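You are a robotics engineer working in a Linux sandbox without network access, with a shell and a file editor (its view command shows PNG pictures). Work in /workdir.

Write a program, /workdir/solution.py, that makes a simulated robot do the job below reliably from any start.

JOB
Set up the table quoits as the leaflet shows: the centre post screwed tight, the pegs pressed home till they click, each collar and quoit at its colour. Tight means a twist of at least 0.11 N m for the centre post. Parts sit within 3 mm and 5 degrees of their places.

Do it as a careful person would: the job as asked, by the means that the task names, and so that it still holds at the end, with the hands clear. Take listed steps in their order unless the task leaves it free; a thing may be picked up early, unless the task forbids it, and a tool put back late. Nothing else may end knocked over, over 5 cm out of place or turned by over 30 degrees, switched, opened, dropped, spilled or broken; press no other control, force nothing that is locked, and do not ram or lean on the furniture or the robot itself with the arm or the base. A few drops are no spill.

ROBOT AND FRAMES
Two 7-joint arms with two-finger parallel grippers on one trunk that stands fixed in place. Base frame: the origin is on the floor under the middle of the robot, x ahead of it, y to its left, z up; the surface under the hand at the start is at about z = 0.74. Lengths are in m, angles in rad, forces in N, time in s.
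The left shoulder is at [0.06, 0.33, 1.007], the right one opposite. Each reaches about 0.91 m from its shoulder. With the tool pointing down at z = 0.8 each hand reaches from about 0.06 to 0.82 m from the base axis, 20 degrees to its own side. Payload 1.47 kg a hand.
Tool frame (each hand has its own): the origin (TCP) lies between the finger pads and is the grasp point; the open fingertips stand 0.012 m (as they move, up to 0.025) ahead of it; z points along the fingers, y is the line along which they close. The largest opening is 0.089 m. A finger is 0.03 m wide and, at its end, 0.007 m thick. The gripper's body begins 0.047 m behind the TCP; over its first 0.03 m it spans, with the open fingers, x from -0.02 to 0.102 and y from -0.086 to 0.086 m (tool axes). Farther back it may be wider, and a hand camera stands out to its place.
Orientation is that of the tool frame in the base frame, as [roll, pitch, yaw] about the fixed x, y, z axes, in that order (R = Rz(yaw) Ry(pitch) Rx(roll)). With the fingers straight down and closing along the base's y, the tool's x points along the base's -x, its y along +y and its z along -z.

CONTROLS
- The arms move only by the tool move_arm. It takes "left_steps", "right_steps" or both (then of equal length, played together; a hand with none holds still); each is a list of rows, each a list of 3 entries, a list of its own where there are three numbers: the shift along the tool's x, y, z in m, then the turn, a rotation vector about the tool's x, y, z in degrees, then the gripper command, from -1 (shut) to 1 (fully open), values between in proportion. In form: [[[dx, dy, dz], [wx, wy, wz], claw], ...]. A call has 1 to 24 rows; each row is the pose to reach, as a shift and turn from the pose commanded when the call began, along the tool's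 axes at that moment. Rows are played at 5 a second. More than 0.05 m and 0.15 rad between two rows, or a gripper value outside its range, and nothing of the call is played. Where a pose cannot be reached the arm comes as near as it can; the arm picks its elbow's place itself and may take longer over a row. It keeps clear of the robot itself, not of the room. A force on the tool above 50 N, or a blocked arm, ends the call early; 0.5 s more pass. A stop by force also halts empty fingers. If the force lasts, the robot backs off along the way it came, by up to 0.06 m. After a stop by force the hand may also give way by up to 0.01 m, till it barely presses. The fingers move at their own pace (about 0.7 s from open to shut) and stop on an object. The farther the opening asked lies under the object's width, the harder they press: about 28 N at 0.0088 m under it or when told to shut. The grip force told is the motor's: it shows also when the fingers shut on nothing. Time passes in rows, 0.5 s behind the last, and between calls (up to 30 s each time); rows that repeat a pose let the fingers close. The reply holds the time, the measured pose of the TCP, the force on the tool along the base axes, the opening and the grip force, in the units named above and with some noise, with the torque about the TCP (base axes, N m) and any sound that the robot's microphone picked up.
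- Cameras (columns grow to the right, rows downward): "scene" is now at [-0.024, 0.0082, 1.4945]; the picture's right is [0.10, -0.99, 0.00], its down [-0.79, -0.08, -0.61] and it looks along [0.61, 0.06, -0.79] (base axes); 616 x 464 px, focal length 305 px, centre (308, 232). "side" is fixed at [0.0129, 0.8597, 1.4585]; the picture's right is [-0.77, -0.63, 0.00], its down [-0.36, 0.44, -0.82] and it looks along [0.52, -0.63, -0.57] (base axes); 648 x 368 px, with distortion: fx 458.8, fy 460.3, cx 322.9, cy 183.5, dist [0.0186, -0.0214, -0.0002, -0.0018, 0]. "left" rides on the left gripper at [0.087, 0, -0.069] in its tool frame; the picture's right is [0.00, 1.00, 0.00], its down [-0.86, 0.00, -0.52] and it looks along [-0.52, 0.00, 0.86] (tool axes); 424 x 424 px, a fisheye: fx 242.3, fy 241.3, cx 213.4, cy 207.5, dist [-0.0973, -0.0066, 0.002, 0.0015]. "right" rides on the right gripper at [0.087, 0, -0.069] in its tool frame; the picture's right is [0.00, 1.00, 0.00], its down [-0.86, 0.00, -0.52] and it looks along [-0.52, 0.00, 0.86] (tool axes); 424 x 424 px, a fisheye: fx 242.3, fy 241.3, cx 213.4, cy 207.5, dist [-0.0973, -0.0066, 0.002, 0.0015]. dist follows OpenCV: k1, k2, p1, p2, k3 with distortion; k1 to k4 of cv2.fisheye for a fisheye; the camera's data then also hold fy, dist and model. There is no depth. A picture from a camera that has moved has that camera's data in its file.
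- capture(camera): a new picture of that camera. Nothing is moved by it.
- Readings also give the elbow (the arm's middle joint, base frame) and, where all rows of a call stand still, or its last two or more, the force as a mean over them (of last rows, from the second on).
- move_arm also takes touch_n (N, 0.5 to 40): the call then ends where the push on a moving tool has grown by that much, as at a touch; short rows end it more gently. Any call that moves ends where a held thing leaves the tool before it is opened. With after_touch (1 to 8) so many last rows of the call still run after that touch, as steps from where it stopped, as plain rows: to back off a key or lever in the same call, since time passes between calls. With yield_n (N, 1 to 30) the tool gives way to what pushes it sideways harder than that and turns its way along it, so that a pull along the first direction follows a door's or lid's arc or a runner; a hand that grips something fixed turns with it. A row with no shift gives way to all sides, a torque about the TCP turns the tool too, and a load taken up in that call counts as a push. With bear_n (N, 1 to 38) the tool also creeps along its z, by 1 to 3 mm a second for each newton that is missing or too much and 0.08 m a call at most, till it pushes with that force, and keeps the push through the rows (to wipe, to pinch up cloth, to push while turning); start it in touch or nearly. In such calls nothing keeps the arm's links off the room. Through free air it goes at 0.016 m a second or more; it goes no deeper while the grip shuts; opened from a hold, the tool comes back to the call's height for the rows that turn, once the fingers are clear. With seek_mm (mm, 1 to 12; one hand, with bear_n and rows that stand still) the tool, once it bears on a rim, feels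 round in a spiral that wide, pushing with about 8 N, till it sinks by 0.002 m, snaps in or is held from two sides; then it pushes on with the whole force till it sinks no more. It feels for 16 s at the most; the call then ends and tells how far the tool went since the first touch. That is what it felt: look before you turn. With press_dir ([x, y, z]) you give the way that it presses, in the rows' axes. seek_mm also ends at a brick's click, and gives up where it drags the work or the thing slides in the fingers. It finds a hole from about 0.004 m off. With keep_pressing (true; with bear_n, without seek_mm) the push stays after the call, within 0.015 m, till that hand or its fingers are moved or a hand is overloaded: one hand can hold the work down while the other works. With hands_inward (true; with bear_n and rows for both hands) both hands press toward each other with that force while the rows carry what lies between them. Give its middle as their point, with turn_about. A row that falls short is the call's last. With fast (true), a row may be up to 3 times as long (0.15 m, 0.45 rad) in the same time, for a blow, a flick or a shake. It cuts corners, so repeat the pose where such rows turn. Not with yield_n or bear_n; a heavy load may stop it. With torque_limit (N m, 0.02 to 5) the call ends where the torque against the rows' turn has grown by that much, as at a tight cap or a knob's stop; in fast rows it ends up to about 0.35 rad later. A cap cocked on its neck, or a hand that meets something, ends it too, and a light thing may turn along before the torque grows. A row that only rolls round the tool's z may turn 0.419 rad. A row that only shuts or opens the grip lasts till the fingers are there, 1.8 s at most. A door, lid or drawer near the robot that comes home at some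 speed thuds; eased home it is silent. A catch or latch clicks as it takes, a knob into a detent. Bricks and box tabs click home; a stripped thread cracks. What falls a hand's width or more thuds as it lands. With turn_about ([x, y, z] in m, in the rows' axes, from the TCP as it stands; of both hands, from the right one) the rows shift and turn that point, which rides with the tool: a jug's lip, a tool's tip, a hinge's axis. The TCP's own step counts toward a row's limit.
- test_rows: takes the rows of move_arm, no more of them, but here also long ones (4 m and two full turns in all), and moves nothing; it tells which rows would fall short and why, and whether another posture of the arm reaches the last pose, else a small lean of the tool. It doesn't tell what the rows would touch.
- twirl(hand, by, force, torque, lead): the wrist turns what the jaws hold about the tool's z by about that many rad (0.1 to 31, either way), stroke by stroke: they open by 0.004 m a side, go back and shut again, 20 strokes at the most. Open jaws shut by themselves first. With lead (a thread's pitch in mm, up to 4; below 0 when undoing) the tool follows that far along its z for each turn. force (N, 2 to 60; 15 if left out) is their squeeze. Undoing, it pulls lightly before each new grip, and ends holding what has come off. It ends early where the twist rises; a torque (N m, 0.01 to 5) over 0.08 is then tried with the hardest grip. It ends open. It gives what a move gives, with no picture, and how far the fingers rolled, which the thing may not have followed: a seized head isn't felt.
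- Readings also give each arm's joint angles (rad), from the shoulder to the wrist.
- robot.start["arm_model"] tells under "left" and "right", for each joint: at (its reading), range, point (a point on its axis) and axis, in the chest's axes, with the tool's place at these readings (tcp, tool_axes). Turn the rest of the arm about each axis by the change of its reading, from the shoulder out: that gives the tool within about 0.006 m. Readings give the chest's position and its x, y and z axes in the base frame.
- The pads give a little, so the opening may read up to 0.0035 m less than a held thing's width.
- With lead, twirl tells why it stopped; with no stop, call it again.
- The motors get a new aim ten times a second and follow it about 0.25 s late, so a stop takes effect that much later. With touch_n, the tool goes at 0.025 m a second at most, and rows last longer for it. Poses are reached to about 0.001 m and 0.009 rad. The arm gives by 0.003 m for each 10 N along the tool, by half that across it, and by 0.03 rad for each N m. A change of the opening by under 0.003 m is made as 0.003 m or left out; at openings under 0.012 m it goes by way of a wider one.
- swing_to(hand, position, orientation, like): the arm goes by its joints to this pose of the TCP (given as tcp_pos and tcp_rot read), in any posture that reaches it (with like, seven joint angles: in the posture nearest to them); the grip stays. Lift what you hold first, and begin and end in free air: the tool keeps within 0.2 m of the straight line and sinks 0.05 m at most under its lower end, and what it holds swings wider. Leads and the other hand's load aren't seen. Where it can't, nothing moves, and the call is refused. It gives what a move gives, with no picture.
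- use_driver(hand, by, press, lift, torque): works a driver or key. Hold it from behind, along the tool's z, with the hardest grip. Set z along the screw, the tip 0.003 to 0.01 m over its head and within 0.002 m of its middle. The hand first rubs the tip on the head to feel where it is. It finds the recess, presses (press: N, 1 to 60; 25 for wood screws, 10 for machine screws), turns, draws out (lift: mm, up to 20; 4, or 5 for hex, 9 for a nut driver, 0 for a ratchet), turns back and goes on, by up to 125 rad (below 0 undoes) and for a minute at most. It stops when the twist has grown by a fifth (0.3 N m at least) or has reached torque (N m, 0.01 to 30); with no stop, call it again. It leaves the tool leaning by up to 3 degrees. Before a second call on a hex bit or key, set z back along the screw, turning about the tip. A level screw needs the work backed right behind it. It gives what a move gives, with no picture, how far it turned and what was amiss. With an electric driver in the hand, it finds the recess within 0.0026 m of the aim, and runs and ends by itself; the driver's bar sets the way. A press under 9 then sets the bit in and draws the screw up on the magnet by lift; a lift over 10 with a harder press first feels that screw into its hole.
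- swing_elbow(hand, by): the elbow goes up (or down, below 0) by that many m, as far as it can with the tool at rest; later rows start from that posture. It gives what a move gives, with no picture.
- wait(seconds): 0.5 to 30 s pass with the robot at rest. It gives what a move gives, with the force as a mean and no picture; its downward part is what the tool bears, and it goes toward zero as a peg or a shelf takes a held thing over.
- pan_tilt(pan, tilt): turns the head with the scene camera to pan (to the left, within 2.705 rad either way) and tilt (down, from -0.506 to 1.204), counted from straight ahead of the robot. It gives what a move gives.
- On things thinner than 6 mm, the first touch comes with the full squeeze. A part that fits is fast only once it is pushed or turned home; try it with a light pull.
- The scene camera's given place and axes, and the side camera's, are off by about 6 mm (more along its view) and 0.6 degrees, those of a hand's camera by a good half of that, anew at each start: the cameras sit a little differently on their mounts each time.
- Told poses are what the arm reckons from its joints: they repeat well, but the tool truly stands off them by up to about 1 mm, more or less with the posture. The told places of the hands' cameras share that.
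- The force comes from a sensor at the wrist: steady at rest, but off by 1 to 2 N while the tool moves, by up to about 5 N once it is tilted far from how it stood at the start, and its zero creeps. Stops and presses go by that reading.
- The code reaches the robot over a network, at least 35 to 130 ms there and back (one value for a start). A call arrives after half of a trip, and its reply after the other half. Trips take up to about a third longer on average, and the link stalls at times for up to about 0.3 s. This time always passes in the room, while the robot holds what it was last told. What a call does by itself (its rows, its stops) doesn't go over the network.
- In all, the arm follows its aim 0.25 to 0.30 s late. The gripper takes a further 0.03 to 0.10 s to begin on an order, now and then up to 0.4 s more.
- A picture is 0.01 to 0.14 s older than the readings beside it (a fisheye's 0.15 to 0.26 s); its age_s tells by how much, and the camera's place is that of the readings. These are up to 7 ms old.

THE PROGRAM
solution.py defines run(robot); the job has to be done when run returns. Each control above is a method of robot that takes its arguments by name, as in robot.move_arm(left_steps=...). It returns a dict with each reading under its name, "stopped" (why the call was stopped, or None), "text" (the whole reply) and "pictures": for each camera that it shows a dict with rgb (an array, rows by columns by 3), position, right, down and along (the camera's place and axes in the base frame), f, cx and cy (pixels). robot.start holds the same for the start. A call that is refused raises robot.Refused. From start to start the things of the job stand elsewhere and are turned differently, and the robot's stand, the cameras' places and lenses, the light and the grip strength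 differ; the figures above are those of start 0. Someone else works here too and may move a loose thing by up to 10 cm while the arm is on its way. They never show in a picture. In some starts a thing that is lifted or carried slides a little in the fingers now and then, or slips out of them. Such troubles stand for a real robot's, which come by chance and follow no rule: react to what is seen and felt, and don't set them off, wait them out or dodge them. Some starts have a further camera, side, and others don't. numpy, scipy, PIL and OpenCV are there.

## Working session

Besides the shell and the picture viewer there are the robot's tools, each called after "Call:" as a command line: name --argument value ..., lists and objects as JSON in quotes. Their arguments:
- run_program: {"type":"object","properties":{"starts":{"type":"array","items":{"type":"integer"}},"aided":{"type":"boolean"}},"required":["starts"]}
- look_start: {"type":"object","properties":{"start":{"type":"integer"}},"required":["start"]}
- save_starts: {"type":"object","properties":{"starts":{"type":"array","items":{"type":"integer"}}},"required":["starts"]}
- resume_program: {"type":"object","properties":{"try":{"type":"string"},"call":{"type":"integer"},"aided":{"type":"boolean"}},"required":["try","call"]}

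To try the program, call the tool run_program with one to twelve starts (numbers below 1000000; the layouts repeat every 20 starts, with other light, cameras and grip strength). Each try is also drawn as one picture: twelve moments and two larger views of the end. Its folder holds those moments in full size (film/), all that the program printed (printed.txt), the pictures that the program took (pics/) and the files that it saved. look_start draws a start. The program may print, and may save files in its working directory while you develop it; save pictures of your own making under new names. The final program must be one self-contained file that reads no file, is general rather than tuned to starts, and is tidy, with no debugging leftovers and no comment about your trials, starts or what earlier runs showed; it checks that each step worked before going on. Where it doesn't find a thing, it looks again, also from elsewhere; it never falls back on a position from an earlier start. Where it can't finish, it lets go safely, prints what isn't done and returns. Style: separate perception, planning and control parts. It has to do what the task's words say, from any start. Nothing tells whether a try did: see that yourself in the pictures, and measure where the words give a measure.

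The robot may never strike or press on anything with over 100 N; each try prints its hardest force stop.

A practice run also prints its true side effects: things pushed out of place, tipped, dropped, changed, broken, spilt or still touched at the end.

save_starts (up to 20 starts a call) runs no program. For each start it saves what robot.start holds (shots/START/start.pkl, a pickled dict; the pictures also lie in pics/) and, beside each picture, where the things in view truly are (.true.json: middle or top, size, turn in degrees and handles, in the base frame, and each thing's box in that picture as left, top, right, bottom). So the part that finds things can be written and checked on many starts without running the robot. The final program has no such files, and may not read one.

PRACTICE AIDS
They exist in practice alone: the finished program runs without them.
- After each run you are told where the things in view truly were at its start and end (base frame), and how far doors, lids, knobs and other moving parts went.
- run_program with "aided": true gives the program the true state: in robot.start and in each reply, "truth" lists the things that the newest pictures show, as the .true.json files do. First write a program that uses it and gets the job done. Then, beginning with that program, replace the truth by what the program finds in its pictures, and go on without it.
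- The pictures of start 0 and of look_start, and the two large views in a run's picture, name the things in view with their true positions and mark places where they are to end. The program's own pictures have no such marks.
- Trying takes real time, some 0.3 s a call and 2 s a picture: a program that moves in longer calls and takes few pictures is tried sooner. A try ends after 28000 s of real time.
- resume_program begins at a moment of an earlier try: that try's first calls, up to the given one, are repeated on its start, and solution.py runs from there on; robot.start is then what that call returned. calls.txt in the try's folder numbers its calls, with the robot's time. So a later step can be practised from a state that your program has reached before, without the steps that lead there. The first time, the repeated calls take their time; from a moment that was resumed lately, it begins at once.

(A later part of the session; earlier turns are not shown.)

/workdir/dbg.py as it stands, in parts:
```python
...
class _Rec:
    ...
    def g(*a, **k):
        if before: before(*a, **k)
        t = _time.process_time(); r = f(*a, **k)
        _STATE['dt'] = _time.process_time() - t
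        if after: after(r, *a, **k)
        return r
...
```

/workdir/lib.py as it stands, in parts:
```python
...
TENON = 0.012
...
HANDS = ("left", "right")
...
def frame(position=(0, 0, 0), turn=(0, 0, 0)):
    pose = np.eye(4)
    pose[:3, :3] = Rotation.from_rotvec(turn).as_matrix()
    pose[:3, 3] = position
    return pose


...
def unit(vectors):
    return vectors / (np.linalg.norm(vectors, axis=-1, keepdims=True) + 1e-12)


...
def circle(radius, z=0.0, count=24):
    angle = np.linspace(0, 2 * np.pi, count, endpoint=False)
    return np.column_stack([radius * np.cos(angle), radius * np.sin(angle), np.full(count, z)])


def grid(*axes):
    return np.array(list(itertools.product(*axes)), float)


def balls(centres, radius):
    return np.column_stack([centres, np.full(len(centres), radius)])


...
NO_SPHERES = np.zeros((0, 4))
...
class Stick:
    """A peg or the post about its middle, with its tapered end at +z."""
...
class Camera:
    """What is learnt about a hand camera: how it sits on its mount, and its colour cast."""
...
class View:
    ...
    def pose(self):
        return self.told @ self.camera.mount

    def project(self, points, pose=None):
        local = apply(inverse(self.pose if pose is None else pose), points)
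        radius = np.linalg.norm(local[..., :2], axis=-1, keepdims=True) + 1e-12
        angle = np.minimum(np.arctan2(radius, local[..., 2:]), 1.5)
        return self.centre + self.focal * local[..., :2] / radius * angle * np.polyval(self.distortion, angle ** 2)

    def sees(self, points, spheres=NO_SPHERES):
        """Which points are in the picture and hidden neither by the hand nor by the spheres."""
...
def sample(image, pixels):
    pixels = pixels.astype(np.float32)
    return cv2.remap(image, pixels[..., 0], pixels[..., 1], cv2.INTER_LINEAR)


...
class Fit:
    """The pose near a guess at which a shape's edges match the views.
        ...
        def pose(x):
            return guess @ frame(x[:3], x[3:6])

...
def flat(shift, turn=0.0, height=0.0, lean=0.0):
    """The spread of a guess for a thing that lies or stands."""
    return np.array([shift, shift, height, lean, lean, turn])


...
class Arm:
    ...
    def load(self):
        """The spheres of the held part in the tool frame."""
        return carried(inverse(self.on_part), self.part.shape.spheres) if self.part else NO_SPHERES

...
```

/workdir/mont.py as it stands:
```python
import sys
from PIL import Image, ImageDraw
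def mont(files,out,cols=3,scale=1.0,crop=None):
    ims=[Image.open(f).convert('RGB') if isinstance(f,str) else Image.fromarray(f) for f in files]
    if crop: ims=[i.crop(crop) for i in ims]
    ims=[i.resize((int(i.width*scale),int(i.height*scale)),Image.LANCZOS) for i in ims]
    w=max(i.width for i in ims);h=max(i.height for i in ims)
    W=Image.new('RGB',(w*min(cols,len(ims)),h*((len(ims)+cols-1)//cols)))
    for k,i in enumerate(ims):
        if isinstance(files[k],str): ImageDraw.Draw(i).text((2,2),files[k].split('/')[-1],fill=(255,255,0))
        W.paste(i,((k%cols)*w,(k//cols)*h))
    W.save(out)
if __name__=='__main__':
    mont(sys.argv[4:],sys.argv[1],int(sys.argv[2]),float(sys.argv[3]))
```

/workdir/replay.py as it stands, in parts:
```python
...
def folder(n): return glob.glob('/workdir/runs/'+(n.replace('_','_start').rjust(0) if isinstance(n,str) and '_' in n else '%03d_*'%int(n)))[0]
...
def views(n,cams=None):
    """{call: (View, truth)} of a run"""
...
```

```bash
cd /workdir; cat >> dev.py <<'E'
import re
def calibrated(n):
    """views of a run with cameras calibrated as in the run (independent of the present code)"""
    cams={h:Camera() for h in HANDS}; V=views(n,cams)
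    for l in open(folder(n)+'/trace.txt'):
        m=re.match(r'(\d+) t\d+ +calib \d+ \[(.*?)\] \[(.*?)\]',l)
        if m: V[int(m[1])].camera.mount=frame(np.array(m[2].split(),float)/1000,np.array(m[3].split(),float)/1000)
    return V
def events(n,pat):
    for l in open(folder(n)+'/trace.txt'):
        m=re.match(r'(\d+) t\d+ +'+pat,l)
        if m: yield int(m[1]),m,l
def nums(s): return np.array(s.split(),float)
E
cat > /tmp/a.py <<'E'
import sys; sys.path.insert(0,'/workdir')
from dev import *
D=[]; col={k:[] for k in ('ytop','yside','yq','wtop','wside','peg')}
for n in ('019_0','019_31','020_32','020_33','020_34','020_35'):
    V=calibrated(n)
    for i,m,l in list(events(n,r'track (peg|centre post).*?True \[(.*?)\]')):
        v=V[i]; p=nums(m[2]); c=[t for t in v.truth if t['name']==m[1] and np.linalg.norm(t['centre']-p)<0.01]
        if c: v.scores={}; D.append((m[1],v,np.array(c[0]['centre'])))
    for i,v in list(V.items())[:40]:
        def get(k,X):
            s=v.sees(X)
            if s.any(): col[k].append(np.median(sample(v.hsv,v.project(X[s])[None])[0],axis=0))
        for t in v.truth or []:
            c=np.array(t['centre']); d=v.pose[:3,3]-c
            if np.linalg.norm(d)>0.36 or t['tilt']>1: continue
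            h=unit(d*(1,1,0))
            if t['name']=='yellow collar':
                get('ytop',c+circle(.011,.0065))
                if np.hypot(*d[:2])>0.5*d[2]: get('yside',c+h*.014+grid([0],[0],[-.002,0]))
            if t['name']=='yellow quoit': get('yq',c+circle(.024,.003))
            if t['name']=='lower cross bar':
                get('wtop',c+grid([-.01,.01],[-.07,.07],[.003]))
                if abs(d[0])>0.4*d[2]: get('wside',c+grid([np.sign(d[0])*.018],[-.07,-.06,.06,.07],[-.007]))
            if t['name']=='peg': get('peg',c+grid([0],[0],[0,.01,.02]))
pickle.dump(D,open('/tmp/sticks.pkl','wb'))
for k,a in col.items():
    a=np.array(a); print(k,len(a),'h',np.percentile(a[:,0],(2,15,50,85,98)).round(0),'s',np.percentile(a[:,1],(2,15,50,85,98)).round(2),'h+40(s-.6)',np.percentile(a[:,0]+40*(a[:,1]-.6),(2,15,50,85,98)).round(0))
print(len(D))
E
python3 /tmp/a.py
cat > /tmp/b.py <<'E'
import sys; sys.path.insert(0,'/workdir')
from dev import *
D=pickle.load(open('/tmp/sticks.pkl','rb'))
for prof in ([(0,.009),(.001,.004),(.0035,0)],[(0,.006),(.001,.003),(.003,0)],[(0,.005),(.001,.002),(.003,0)],[(0,.004),(.0008,.0015),(.0025,0)],[(0,.003),(.002,0)]):
  for name,r,h,t in (('peg',.007,.074,TENON),('centre post',.009,.084,0)):
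    S=Stick(r,h,t); S.shaft=np.vstack([circle(r,-h/2+t)]+[circle(r-a,h/2-b) for a,b in prof]); E=[]
    for nm,v,c in D:
        if nm!=name: continue
        rack=balls(c*(1,1,0)+circle(.008,.759,12),.004) if t else NO_SPHERES
        f=Fit(S,frame(c),[v],flat(.008,0,0,0),rack,6); g=Fit(S,frame(c),[v],flat(.008,0,.004,0),rack,6)
        d=unit((v.pose[:3,3]-c)*(1,1,0)); E.append(((f.pose[:3,3]-c)@d*1e3,(g.pose[2,3]-c[2])*1e3,f.match))
    E=np.array(E); print(prof,name,len(E),E.mean(0).round(2),E.std(0).round(2))
E
python3 /tmp/b.py
```

```text
Traceback (most recent call last):
  File "/tmp/a.py", line 7, in <module>
    v=V[i]; p=nums(m[2]); c=[t for t in v.truth if t['name']==m[1] and np.linalg.norm(t['centre']-p)<0.01]
              ~~~~^^^^^^
  File "/workdir/dev.py", line 41, in nums
    def nums(s): return np.array(s.split(),float)
                        ~~~~~~~~^^^^^^^^^^^^^^^^^
ValueError: could not convert string to float: 'centre'
Traceback (most recent call last):
  File "/tmp/b.py", line 3, in <module>
    D=pickle.load(open('/tmp/sticks.pkl','rb'))
                  ~~~~^^^^^^^^^^^^^^^^^^^^^^^^
FileNotFoundError: [Errno 2] No such file or directory: '/tmp/sticks.pkl'
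```

```bash
cd /workdir && ls && wc -l src/* && cat build.sh && cat src/00_head.py src/10_shapes.py
```

```text
base.py
build.sh
cache
cal0.py
cal_left0.npy
cal_right0.npy
cams0.pkl
col.py
dbg.py
debug.py
dev.py
ev.py
geo.py
lib.py
mk.py
mont.py
old
pics
probe_t.py
replay.py
runs
shots
solution.py
src
start0
t1.py
tab.py
v.py
  141 src/00_head.py
  173 src/10_shapes.py
  306 src/20_vision.py
  248 src/30_scene.py
  283 src/40_plan.py
  205 src/50_control.py
  223 src/55_skills.py
  235 src/60_job.py
 1814 total
#!/bin/bash
# ./build.sh lib | dev | final
cd /workdir; cat src/[0-9]*.py > lib.py; cat lib.py debug.py > dbg.py
[ "$1" = dev ] && cp dbg.py solution.py; [ "$1" = final ] && cp lib.py solution.py
python3 -c "import lib, dbg"
"""Set up the table quoits: cross, centre post, pegs, collars, quoits.

The file has four parts: perception (pictures to poses), planning (poses to
grips and routes), control (grips and routes to robot calls) and the job.
Poses are 4 x 4 matrices in the base frame; units are m, rad and N.
"""
import collections
import itertools

import cv2
import numpy as np
from scipy.spatial.transform import Rotation

# ----------------------------------------------------------------------------
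# The kit, the leaflet and the robot
# ----------------------------------------------------------------------------

TABLE = 0.74
TRAY = TABLE + 0.008
RACK = TRAY + 0.015
DECK = TABLE + 0.02                # top face of the cross
STUD_TOP = DECK + 0.014
TENON = 0.012
HOLE_PITCH = 0.09
TIGHT = 0.11

# The leaflet's view from above, in the frame of the cross: x to green, y to red.
SEATS = {"blue": (0.0, -HOLE_PITCH), "green": (HOLE_PITCH, 0.0), "yellow": (-HOLE_PITCH, 0.0),
         "red": (0.0, HOLE_PITCH), "white": (0.0, 0.0)}

HANDS = ("left", "right")
SHOULDER = {"left": np.array([0.06, 0.33, 1.007]), "right": np.array([0.06, -0.33, 1.007])}
FULL_OPENING = 0.0888
CAMERA_AT = np.array([0.087, 0.0, -0.069])
CAMERA_ALONG = np.array([-0.517, 0.0, 0.856])
CAMERA_TILT = 0.543                # at this tilt of the tool its camera looks straight down
UP = np.array([0.0, 0.0, 1.0])


class Setback(Exception):
    """A step did not work; the text says what was seen or felt."""


def frame(position=(0, 0, 0), turn=(0, 0, 0)):
    pose = np.eye(4)
    pose[:3, :3] = Rotation.from_rotvec(turn).as_matrix()
    pose[:3, 3] = position
    return pose


def shifted(pose, by):
    return frame(by) @ pose


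def apply(pose, points):
    return np.asarray(points) @ pose[:3, :3].T + pose[:3, 3]


def inverse(pose):
    return np.linalg.inv(pose)


def unit(vectors):
    return vectors / (np.linalg.norm(vectors, axis=-1, keepdims=True) + 1e-12)


def wrap(angle):
    return (angle + np.pi) % (2 * np.pi) - np.pi


def ramp(value, zero, one):
    return np.clip((value - zero) / (one - zero), 0, 1)


def yaw_of(pose):
    return np.arctan2(pose[1, 0], pose[0, 0])


def lean_of(pose):
    return np.arccos(np.clip(pose[2, 2], -1, 1))


def turn_between(a, b):
    """The shortest rotation vector that takes the direction a to b."""
    axis = np.cross(a, b)
    return unit(axis) * np.arctan2(np.linalg.norm(axis), np.dot(a, b))


def distance(a, b):
    return np.linalg.norm(a[:3, 3] - b[:3, 3])


def circle(radius, z=0.0, count=24):
    angle = np.linspace(0, 2 * np.pi, count, endpoint=False)
    return np.column_stack([radius * np.cos(angle), radius * np.sin(angle), np.full(count, z)])


def grid(*axes):
    return np.array(list(itertools.product(*axes)), float)


def balls(centres, radius):
    return np.column_stack([centres, np.full(len(centres), radius)])


def carried(pose, spheres):
    return np.column_stack([apply(pose, spheres[:, :3]), spheres[:, 3]])


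NO_SPHERES = np.zeros((0, 4))
ON_SIDE = frame(turn=(0, -np.pi / 2, 0))       # a round part that has fallen over, with its foot toward +x


def is_on_side(pose):
    return lean_of(pose) > 1.0


def fingertip(opening):
    """How far the fingertips stand ahead of the TCP; they swing on 55 mm links."""
    return np.sqrt(0.055 ** 2 - (opening / 2 - 0.0095) ** 2) - 0.0303


def hand_boxes(opening):
    """The hand as boxes (lowest corner, highest corner) in the tool frame; the camera is last."""
    half, tip = opening / 2, fingertip(opening)
    finger = [(0.015, half, half + 0.007, tip - 0.011, tip),
              (0.015, half, half + 0.013, tip - 0.040, tip - 0.010),
              (0.018, half, half + 0.022, tip - 0.056, tip - 0.036),
              (0.016, min(half, 0.014), half + 0.015, -0.05, min(tip - 0.045, -0.03)),
              (0.008, half + 0.01, half + 0.035, tip - 0.066, tip - 0.044),
              (0.008, half + 0.02, min(half + 0.05, 0.086), tip - 0.095, tip - 0.058)]
    boxes = [[(-x, min(side * y0, side * y1), z0), (x, max(side * y0, side * y1), z1)]
             for x, y0, y1, z0, z1 in finger for side in (1, -1)]
    boxes += [[(-0.024, -0.05, -0.10), (0.033, 0.05, -0.047)],
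              [(-0.038, -0.05, -0.19), (0.038, 0.05, -0.10)],
              [(-0.056, -0.018, -0.124), (-0.024, 0.018, -0.081)],
              [(-0.07, -0.06, -0.30), (0.05, 0.06, -0.17)],
              [(0.036, -0.008, -0.13), (0.09, 0.008, -0.088)],
              [(0.078, -0.015, -0.102), (0.113, 0.015, -0.066)]]
    return np.array(boxes)


# ----------------------------------------------------------------------------
# Perception: the shapes of the parts
# ----------------------------------------------------------------------------
# A shape gives the edges that an eye at some place sees of it, as a list of
# (colour on the inner side, points, tangents, outward directions); spheres that
# fill it; and a stencil of (colour, weight, points) to find it by from above.

def outline(vertices, eye, spacing):
    """Points, tangents and outward directions on the outline of a convex solid."""
    axis = unit(np.clip(eye, vertices.min(0), vertices.max(0)) - eye)
    across = unit(np.cross(axis, (0.31, 0.57, 0.76)))
    rays = vertices - eye
    flat = rays @ np.column_stack([across, np.cross(axis, across)]) / np.maximum(rays @ axis, 1e-6)[:, None]
    corners = vertices[cv2.convexHull(flat.astype(np.float32), returnPoints=False).ravel()]
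    sides = np.roll(corners, -1, axis=0) - corners
    ends = np.cumsum(np.linalg.norm(sides, axis=1))
    along = np.arange(spacing / 2, ends[-1], spacing)
    which = np.searchsorted(ends, along)
    tangents = unit(sides[which])
    points = corners[which] + sides[which] - tangents * (ends[which] - along)[:, None]
    return points, tangents, points - vertices.mean(0)


def rim(colour, radius, centre, outward, count):
    spokes = circle(1.0, count=count)
    return colour, centre + radius * spokes, np.cross(UP, spokes), outward * spokes


def chosen(colour, edge, keep):
    return (colour, *(values[keep] for values in edge))


def turned_edges(shape, pose, eye):
    return [(colour, apply(pose, points), tangents @ pose[:3, :3].T, outward @ pose[:3, :3].T)
            for colour, points, tangents, outward in shape.edges(apply(inverse(pose), eye))]


class Bar:
    """A cross bar about its middle, with the first colour at its +x end."""
    half = np.array([0.128, 0.018, 0.01])
    paint_from = 0.106
    width = 0.036
    height = 0.02
    yaws = np.radians(np.arange(0, 360, 4))

    def __init__(self, front, back, holes):
        self.ends = ((front, 1), (back, -1))
        self.holes = holes
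        self.spheres = balls(grid(np.linspace(-0.124, 0.124, 36), np.linspace(-0.014, 0.014, 5), [0.006]), 0.004)
        along = np.r_[-0.1:-0.025:0.008, 0.028:0.101:0.008]
        self.stencil = [("wood", 0.5, grid(along, (-0.012, 0, 0.012))),
                        ("wood", -0.4, grid(along, (-0.032, 0.032)))]
        self.stencil += [(colour, 0.25, grid(side * np.array([0.111, 0.117, 0.123]), (-0.012, 0, 0.012)))
                         for colour, side in self.ends]

    def edges(self, eye):
        edge = outline(grid(*zip(-self.half, self.half)), eye, 0.003)
        x = edge[0][:, 0]
        found = [chosen("wood", edge, (abs(x) > 0.026) & (abs(x) < self.paint_from - 0.004))]
        for colour, side in self.ends:
            found.append(chosen(colour, edge, side * x > self.paint_from + 0.003))
            line = grid([side * self.paint_from], np.linspace(-0.014, 0.014, 8), [self.half[2]])
            found.append((colour, line, np.tile((0, 1.0, 0), (8, 1)), np.tile((-side, 0, 0.0), (8, 1))))
        return found + [rim("light", radius, (x, 0, self.half[2]), -1, 16) for x, radius in self.holes]


class Cross:
    """Both bars joined, in the frame of the upper one."""
    height = Bar.height
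    yaws = Bar.yaws
    lower_in_upper = frame(turn=(0, 0, -np.pi / 2))

    def __init__(self, lower, upper):
        self.bars = [(lower, self.lower_in_upper)] + ([(upper, np.eye(4))] if upper else [])
        self.spheres = np.vstack([carried(pose, bar.spheres) for bar, pose in self.bars])
        self.stencil = [(colour, weight / len(self.bars), points @ pose[:2, :2].T)
                        for bar, pose in self.bars for colour, weight, points in bar.stencil]

    def edges(self, eye):
        return [edge for bar, pose in self.bars for edge in turned_edges(bar, pose, eye)]


class Stick:
    """A peg or the post about its middle, with its tapered end at +z."""
    colour = "round wood"

    def __init__(self, radius, height, tenon):
        self.width, self.height, self.tenon = 2 * radius, height, tenon
        top, foot = height / 2, -height / 2
        self.shaft = np.vstack([circle(radius, foot + tenon), circle(radius, top - 0.009),
                                circle(radius - 0.001, top - 0.004), circle(radius - 0.0035, top)])
        self.tip = np.vstack([circle(0.0038, foot), circle(0.0048, foot + 0.0015), circle(0.0048, foot + tenon)])
        self.spheres = balls(grid([0], [0], np.linspace(foot + radius, top - radius, 12)), radius)

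    def edges(self, eye):
        shaft = outline(self.shaft, eye, 0.0015)
        if not self.tenon:
            return [(self.colour, *shaft)]
        shoulder = self.tenon - self.height / 2
        tip = outline(self.tip, eye, 0.001)
        to_shoulder = (shoulder - eye[2]) / (tip[0][:, 2:] - eye[2] + 1e-9)
        clear = np.linalg.norm((eye + to_shoulder * (tip[0] - eye))[:, :2], axis=1) > self.width / 2 + 0.001
        return [chosen(self.colour, shaft, shaft[0][:, 2] > shoulder + 0.001),
                chosen(self.colour, tip, clear & (tip[0][:, 2] < shoulder - 0.001))]


class Collar:
    width = 0.0285
    height = 0.013
    yaws = (0.0,)

    def __init__(self, colour):
        self.colour = colour
        self.bore = 0.0095 if colour == "white" else 0.0076
        outer, top = self.width / 2, self.height / 2
        self.body = np.vstack([circle(radius, side * z, 36) for side in (1, -1)
                               for radius, z in ((outer, top - 0.0015), (outer - 0.0012, top))])
        self.spheres = balls(np.vstack([circle(0.0105, z, 12) for z in (-0.0025, 0.0025)]), 0.004)
        self.stencil = [(colour, 1.0, circle(0.0115)[:, :2]), (colour, -1.0, circle(0.023)[:, :2])]

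    def edges(self, eye):
        top = np.array([0, 0, np.sign(eye[2]) * (self.height / 2 - 0.0005)])
        bore = rim("light", self.bore, top, -1, 24)
        if self.colour == "white":
            return [rim("white", self.width / 2 - 0.0002, top, 1, 48), bore]
        return [(self.colour, *outline(self.body, eye, 0.002)), bore]


class Quoit:
    radius = 0.024
    rope = 0.0053
    width = 2 * (radius + rope)
    height = 0.011
    yaws = (0.0,)

    def __init__(self, colour):
        self.colour = colour
        self.spheres = balls(circle(self.radius, count=24), self.height / 2)
        self.stencil = [(colour, 1.0, circle(self.radius, count=48)[:, :2]),
                        (colour, -0.5, circle(0.012)[:, :2]), (colour, -0.5, circle(0.037, count=48)[:, :2])]

    def edges(self, eye):
        core = circle(self.radius, count=60)
        tangents = unit(np.cross(UP, core))
        sideways = unit(np.cross(tangents, core - eye))
        return [(self.colour, core + side * self.rope * sideways, tangents, side * sideways) for side in (1, -1)]


class Fallen:
    """A stick or a collar on its side, in a level frame whose x points to its foot."""
    yaws = np.radians(np.arange(0, 180, 6))

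    def __init__(self, upright):
        self.upright = upright
        self.width = self.height = upright.width
        self.spheres = carried(ON_SIDE, upright.spheres)
        along = np.linspace(-0.38, 0.38, 13) * upright.height
        beyond = upright.height / 2 + 0.007
        self.stencil = [(upright.colour, 1.0, grid(along, np.array([-0.25, 0, 0.25]) * self.width)),
                        (upright.colour, -0.7, grid(along, np.array([-1, 1]) * (self.width / 2 + 0.007))),
                        (upright.colour, -0.3, grid((-beyond, beyond), [0]))]

    def edges(self, eye):
        return turned_edges(self.upright, ON_SIDE, eye)


PEG_HOLES = [(HOLE_PITCH, 0.005), (-HOLE_PITCH, 0.005)]
LOWER_BAR = Bar("blue", "red", PEG_HOLES)
UPPER_BAR = Bar("green", "yellow", PEG_HOLES + [(0.0, 0.0036)])
POST = Stick(0.009, 0.084, 0.0)
PEG = Stick(0.007, 0.074, TENON)
```

```bash
cd /workdir && cat src/20_vision.py
```

```text
# ----------------------------------------------------------------------------
# Perception: pictures, edge fitting and search
# ----------------------------------------------------------------------------

TABLE_COLOUR = np.array([0.85, 1.0, 0.88], np.float32)
# colour: (middle hue, hue range with full score, with no score, saturation with no score, with full score)
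HUES = {"wood": (30, 11, 16, 0.16, 0.32), "round wood": (40, 20, 38, 0.12, 0.24), "table": (135, 45, 70, 0.05, 0.1),
        "yellow": (54, 9, 14, 0.3, 0.5), "red": (-8, 17, 26, 0.25, 0.45),
        "green": (138, 28, 45, 0.24, 0.42), "blue": (222, 20, 35, 0.25, 0.45)}


class Camera:
    """What is learnt about a hand camera: how it sits on its mount, and its colour cast."""

    def __init__(self):
        self.mount = np.eye(4)
        self.table_colour = None

    def balance(self, rgb):
        """The picture scaled so that the table top has its standard colour."""
        pixels = cv2.blur(rgb, (5, 5))[20:290:3, 60:364:3].reshape(-1, 3)
        pixels = pixels[pixels.mean(1) > 35]
        chroma = pixels / pixels.sum(1, keepdims=True)
        if self.table_colour is None:
            greenness = np.where(np.ptp(chroma, axis=1) < 0.11, chroma[:, 1], 0)
            low, high = np.percentile(greenness, (78, 95))
            self.table_colour = np.median(pixels[(greenness >= low) & (greenness <= high)], axis=0)
        for _ in range(3):
            near = np.linalg.norm((chroma - self.table_colour / self.table_colour.sum()) * (1, 2, 1), axis=1) < 0.025
            if near.mean() > 0.05:
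                self.table_colour = np.median(pixels[near], axis=0)
        return rgb * (TABLE_COLOUR / self.table_colour)


class View:
    """A picture of a hand camera, with the hand's pose and opening at the time."""

    def __init__(self, picture, camera, tool, opening):
        self.camera, self.tool, self.opening = camera, tool, opening
        self.told = frame(picture["position"])
        axes = np.column_stack([picture["right"], picture["down"], picture["along"]])
        self.told[:3, :3] = Rotation.from_matrix(axes).as_matrix()
        self.focal = np.array([picture["f"], picture.get("fy", picture["f"])])
        self.centre = np.array([picture["cx"], picture["cy"]])
        self.distortion = np.r_[np.asarray(picture["dist"])[::-1], 1.0]
        self.rgb = camera.balance(np.asarray(picture["rgb"], np.float32))
        self.hsv = cv2.cvtColor(cv2.GaussianBlur(self.rgb, (0, 0), 0.7), cv2.COLOR_RGB2HSV)
        self.scores = {}

    @property
    def pose(self):
        return self.told @ self.camera.mount

    def project(self, points, pose=None):
        local = apply(inverse(self.pose if pose is None else pose), points)
        radius = np.linalg.norm(local[..., :2], axis=-1, keepdims=True) + 1e-12
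        angle = np.minimum(np.arctan2(radius, local[..., 2:]), 1.5)
        return self.centre + self.focal * local[..., :2] / radius * angle * np.polyval(self.distortion, angle ** 2)

    def sees(self, points, spheres=NO_SPHERES):
        """Which points are in the picture and hidden neither by the hand nor by the spheres."""
        pixels = self.project(points)
        seen = (np.linalg.norm(pixels - self.centre, axis=1) < 222) & (abs(pixels - 212) < 205).all(1)
        eye = self.pose[:3, 3]
        origin = apply(inverse(self.tool), eye)
        rays = (points - eye) @ self.tool[:3, :3] + 1e-12
        for low, high in hand_boxes(self.opening)[:13]:
            a, b = (low - 0.0012 - origin) / rays, (high + 0.0012 - origin) / rays
            enter, leave = np.minimum(a, b).max(1), np.maximum(a, b).min(1)
            seen &= ~((enter < leave) & (enter < 1) & (leave > 0))
        if len(spheres):
            centres = spheres[:, :3] - eye
            along = unit(points - eye) @ centres.T
            hit = (centres ** 2).sum(1) - along ** 2 < (spheres[:, 3] + 0.001) ** 2
            seen &= ~(hit & (along > 0) & (along < np.linalg.norm(points - eye, axis=1)[:, None] - 0.002)).any(1)
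        return seen

    def score(self, colour):
        """How much each pixel is of that colour, from 0 to about 1."""
        if colour not in self.scores:
            self.scores[colour] = self._score(colour).astype(np.float32)
        return self.scores[colour]

    def _score(self, colour):
        hue, saturation, value = np.moveaxis(self.hsv, 2, 0)
        if colour == "light":
            return np.log(value + 0.05)
        if colour == "grey":
            return ramp(saturation, 0.3, 0.18) * (1 - self.score("table"))
        if colour == "white":
            return self.score("grey") * ramp(value, 0.75, 1.1)
        if colour == "white edge":
            return self.score("grey") * np.clip(np.log(value / 0.35 + 1e-6), 0, 1.5)
        middle, full, none, pale, vivid = HUES[colour]
        score = ramp(abs((hue - middle + 180) % 360 - 180), none, full) * ramp(saturation, pale, vivid)
        if colour == "table":
            score = score * ramp(saturation, 0.42, 0.3)
        return score * (ramp(value, 0.2, 0.35) if colour == "blue" else ramp(value, 0.08, 0.16))


def sample(image, pixels):
    pixels = pixels.astype(np.float32)
    return cv2.remap(image, pixels[..., 0], pixels[..., 1], cv2.INTER_LINEAR)


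class Edges:
    """Where one view shows a shape's edges, sought within reach pixels of where they are expected."""

    def __init__(self, view, shape, pose, reach, spheres):
        self.view = view
        groups = shape.edges(apply(inverse(pose), view.pose[:3, 3]))
        colours = np.concatenate([[group[0]] * len(group[1]) for group in groups])
        points, tangents, outward = (np.vstack([group[i] for group in groups]) for i in (1, 2, 3))
        seen = view.sees(apply(pose, points), spheres)
        self.expected = int(seen.sum())
        colours, points, tangents, outward = colours[seen], points[seen], tangents[seen], outward[seen]
        pixels = view.project(apply(pose, points))
        normals = unit(view.project(apply(pose, points + 1e-4 * tangents)) - pixels) @ np.array([[0, 1], [-1, 0]])
        away = view.project(apply(pose, points + 1e-4 * unit(outward))) - pixels
        normals *= np.sign((away * normals).sum(1, keepdims=True))
        offsets, found = self._search(colours, pixels, normals, reach) if self.expected else (np.zeros(0), seen[seen])
        self.points, self.normals = points[found], normals[found]
        self.targets = (pixels + offsets[:, None] * normals)[found]

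    def _search(self, colours, pixels, normals, reach):
        steps = np.arange(-reach - 4, reach + 4.01, 0.5)
        lines = pixels[:, None] + steps[:, None] * normals[:, None]
        profile = np.zeros(lines.shape[:2], np.float32)
        for colour in set(colours):
            profile[colours == colour] = sample(self.view.score("white edge" if colour == "white" else colour), lines[colours == colour])
        fall = cv2.filter2D(profile, -1, np.array([[1, 1, 1, 1, 0.5, 0, -0.5, -1, -1, -1, -1]]) / 4.5)
        rgb = sample(self.view.rgb, lines)
        # Gloss hides the colour of round wood, so there any sharp change counts too.
        change = cv2.filter2D(np.log(rgb + 0.1), -1, np.array([[1, 1, 1, 0, -1, -1, -1]]) / 3)
        change = np.minimum(np.linalg.norm(change, axis=2), 0.4) * (colours == "round wood")[:, None]
        strength = (0.7 * fall + 1.5 * change) * (abs(steps) <= reach)
        best = np.clip(np.argmax(strength * (1 - 0.3 * (steps / reach) ** 2), axis=1), 8, len(steps) - 9)
        rows = np.arange(len(best))
        window = rgb[rows[:, None], best[:, None] + np.arange(-5, 6)]
        contrast = window[:, :2].mean(1) - window[:, -2:].mean(1)
        slope = np.maximum(((window[:, :-2] - window[:, 2:]) * contrast[:, None]).sum(2), 0) ** 3 + 1e-15
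        return steps[best] + slope @ np.arange(-2, 2.01, 0.5) / slope.sum(1), strength[rows, best] > 0.21

    def errors(self, pose, camera=None):
        return ((self.view.project(apply(pose, self.points), camera) - self.targets) * self.normals).sum(1)


def solve(errors, start, spread, scale):
    """Robust least squares of pixel errors; each unknown is held to zero within its spread."""
    x, spread = np.array(start, float), np.asarray(spread, float)
    for _ in range(4):
        now = errors(x)
        jacobian = np.column_stack([(errors(x + step) - now) / 1e-6 for step in 1e-6 * np.eye(len(x))]) * spread
        weights = 1 / (1 + (now / scale) ** 2) ** 2
        normal = (jacobian.T * weights) @ jacobian + np.eye(len(x))
        x -= spread * np.linalg.solve(normal, (jacobian.T * weights) @ now + x / spread)
    return x


class Fit:
    """The pose near a guess at which a shape's edges match the views.

    spread tells how far the guess may be off along and about its own axes.
    A seventh unknown takes up the blur that makes a thing look fatter or thinner.
    match is the share of the edge points in sight that the views confirm.
    """

    def __init__(self, shape, guess, views, spread, spheres=NO_SPHERES, reach=8):
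        x = np.zeros(7)
        spread = np.r_[np.maximum(spread, 1e-6), 0.2]

        def pose(x):
            return guess @ frame(x[:3], x[3:6])

        def errors(x):
            return np.concatenate([e.errors(pose(x)) for e in edges]) + x[6]

        for width in (reach, 0.7 * reach, 0.45 * reach, 2.5, 2):
            width = max(2, round(width))
            edges = [Edges(view, shape, pose(x), width, spheres) for view in views]
            x = solve(errors, x, spread, 0.6 * width)
        self.pose, self.views = pose(x), views
        self.confirmed = int((abs(errors(x)) < 1.3).sum())
        self.expected = sum(e.expected for e in edges)
        self.match = self.confirmed / max(self.expected, 25)


def flat(shift, turn=0.0, height=0.0, lean=0.0):
    """The spread of a guess for a thing that lies or stands."""
    return np.array([shift, shift, height, lean, lean, turn])


def calibrate(views, shape, guess):
    """Find how a camera sits on its mount from views of one level thing; gives the thing's pose and the match."""
    camera = views[0].camera
    start = camera.mount
    spread = np.r_[[0.003] * 3, [0.007] * 3, 0.02, 0.02, 0.1, [0.0003] * 3 * len(views)]

    def pose(x):
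        return guess @ frame((x[6], x[7], 0), (0, 0, x[8]))

    def errors(x):
        mount = start @ frame(x[:3], x[3:6])
        return np.concatenate([e.errors(pose(x), shifted(e.view.told @ mount, slip))
                               for e, slip in zip(edges, x[9:].reshape(-1, 3))])

    x = np.zeros(len(spread))
    own = [Fit(shape, guess, [view], flat(0.01, 0.05, 0.004, 0.01), reach=14).pose for view in views]
    for reach, scale in ((3, 30.0), (3, 3.0), (3, 1.0)):
        edges = [Edges(view, shape, near, reach, NO_SPHERES) for view, near in zip(views, own)]
        x = solve(errors, x, spread, scale)
    match = (abs(errors(x)) < 1.2).sum() / max(sum(e.expected for e in edges), 1)
    return start @ frame(x[:3], x[3:6]), pose(x), match


class Plan:
    """The table as the views show it from straight above."""
    cell = 0.0025
    corner = np.array([0.30, -0.80])
    size = (280, 680)

    def __init__(self, views):
        self.views = views
        self.cells = np.stack(np.indices(self.size), axis=-1) * self.cell + self.corner
        self.lookups = {}
        self.bare = self.score("table", TABLE) > 0.5
        top = self.filled(np.vstack(self.patches(self.bare, 0.004) or [self.cells.reshape(-1, 2)]))
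        grey = (self.score("grey", TRAY) > 0.5) & top
        # The leaflet stands up, so in the table's plane it seems to reach far back.
        self.leaflet = next((patch for patch in self.patches(grey, 0.012) if patch[:, 0].max() > 0.95), None)
        self.field = top if self.leaflet is None else top & ~self.filled(self.leaflet, 0.01)
        self.trays = self.patches(grey & self.field, 0.02, bridge=0.06)

    def _lookup(self, z):
        if z not in self.lookups:
            points = np.dstack([self.cells, np.full(self.size, z)])
            coarse = points[::2, ::2]
            self.lookups[z] = []
            for view in self.views:
                rays = coarse.reshape(-1, 3) - view.pose[:3, 3]
                weight = view.sees(coarse.reshape(-1, 3)) * (unit(rays)[:, 2] < -0.5) / (rays ** 2).sum(1) ** 2
                weight = weight.reshape(coarse.shape[:2]).repeat(2, 0).repeat(2, 1).astype(np.float32)
                self.lookups[z].append((view.project(points), weight))
        return self.lookups[z]

    def layers(self, colour, z):
        """For each view: the colour's score at that height, and how well the view shows each cell."""
        return [(sample(view.score(colour), pixels), weight) for view, (pixels, weight) in zip(self.views, self._lookup(z))]

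    def score(self, colour, z):
        layers = self.layers(colour, z)
        return sum(score * weight for score, weight in layers) / (sum(weight for _, weight in layers) + 1e-6)

    def filled(self, points, margin=0.0):
        """The cells within a margin of the convex hull of some points."""
        cells = np.round((points - self.corner) / self.cell).astype(np.int32)[:, ::-1]
        mask = cv2.fillConvexPoly(np.zeros(self.size, np.uint8), cv2.convexHull(cells.copy()), 1)
        return cv2.distanceTransform(1 - mask, cv2.DIST_L2, 3) * self.cell <= margin

    def peaks(self, score, least, count, apart):
        score = score * self.field
        for _ in range(count):
            cell = np.unravel_index(np.argmax(score), score.shape)
            if score[cell] < least:
                return
            yield cell
            score[np.linalg.norm(self.cells - self.cells[cell], axis=-1) < apart] = -1

    def lying(self, shape, count=4):
        """Likely poses of a thing that lies flat, the best first."""
        z = TRAY + 0.009
        scores = {colour: self.score(colour, z) for colour, _, _ in shape.stencil}
        radius = int(max(np.linalg.norm(points, axis=1).max() for _, _, points in shape.stencil) / self.cell) + 2
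        best, best_yaw = np.full(self.size, -1.0), np.zeros(self.size)
        for yaw in shape.yaws:
            kernels = {colour: np.zeros((2 * radius + 1,) * 2, np.float32) for colour in scores}
            for colour, weight, points in shape.stencil:
                cells = np.round(points @ frame(turn=yaw * UP)[:2, :2].T / self.cell).astype(int) + radius
                np.add.at(kernels[colour], tuple(cells.T), weight / len(points))
            total = sum(cv2.filter2D(scores[colour], -1, kernels[colour], borderType=cv2.BORDER_CONSTANT) for colour in scores)
            best_yaw[total > best] = yaw
            best = np.maximum(best, total)
        best = cv2.GaussianBlur(best, (0, 0), 0.8)
        return [frame((*self.cells[cell], TRAY + shape.height / 2 - 0.002), best_yaw[cell] * UP)
                for cell in self.peaks(best, 0.2, count, 0.025)]

    def standing(self, count=10):
        """Likely places of upright sticks: wood at every height in every view, and none round the tip."""
        layers = [layer for z in (RACK + 0.02, RACK + 0.04, RACK + 0.056) for layer in self.layers("round wood", z)]
        seen = sum((weight > 0).astype(np.float32) for _, weight in layers)
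        doubt = sum((1 - score) * (weight > 0) for score, weight in layers) / np.maximum(seen, 1)
        ring = cv2.circle(np.zeros((13, 13), np.float32), (6, 6), 6, 1)
        free = np.max([cv2.filter2D((1 - score) * (weight > 0), -1, ring / ring.sum()) * score
                       for score, weight in layers[-len(self.views):]], axis=0)
        likely = cv2.GaussianBlur(np.exp(-8 * doubt) * free ** 2 * (seen >= 6), (0, 0), 1.0)
        return [self.cells[cell] for cell in self.peaks(likely, 0.05, count, 0.022)]

    def patches(self, mask, least_area, bridge=0.0):
        """The cells of each large patch of a mask, as points, with gaps up to bridge closed."""
        mask = cv2.morphologyEx(mask.astype(np.uint8), cv2.MORPH_OPEN, np.ones((5, 5), np.uint8))
        mask = cv2.morphologyEx(mask, cv2.MORPH_CLOSE, np.ones((int(bridge / self.cell) | 1,) * 2, np.uint8))
        count, labels, stats, _ = cv2.connectedComponentsWithStats(mask)
        order = sorted(range(1, count), key=lambda i: -stats[i, cv2.CC_STAT_AREA])
        return [self.cells[labels == i] for i in order if stats[i, cv2.CC_STAT_AREA] * self.cell ** 2 > least_area]
```

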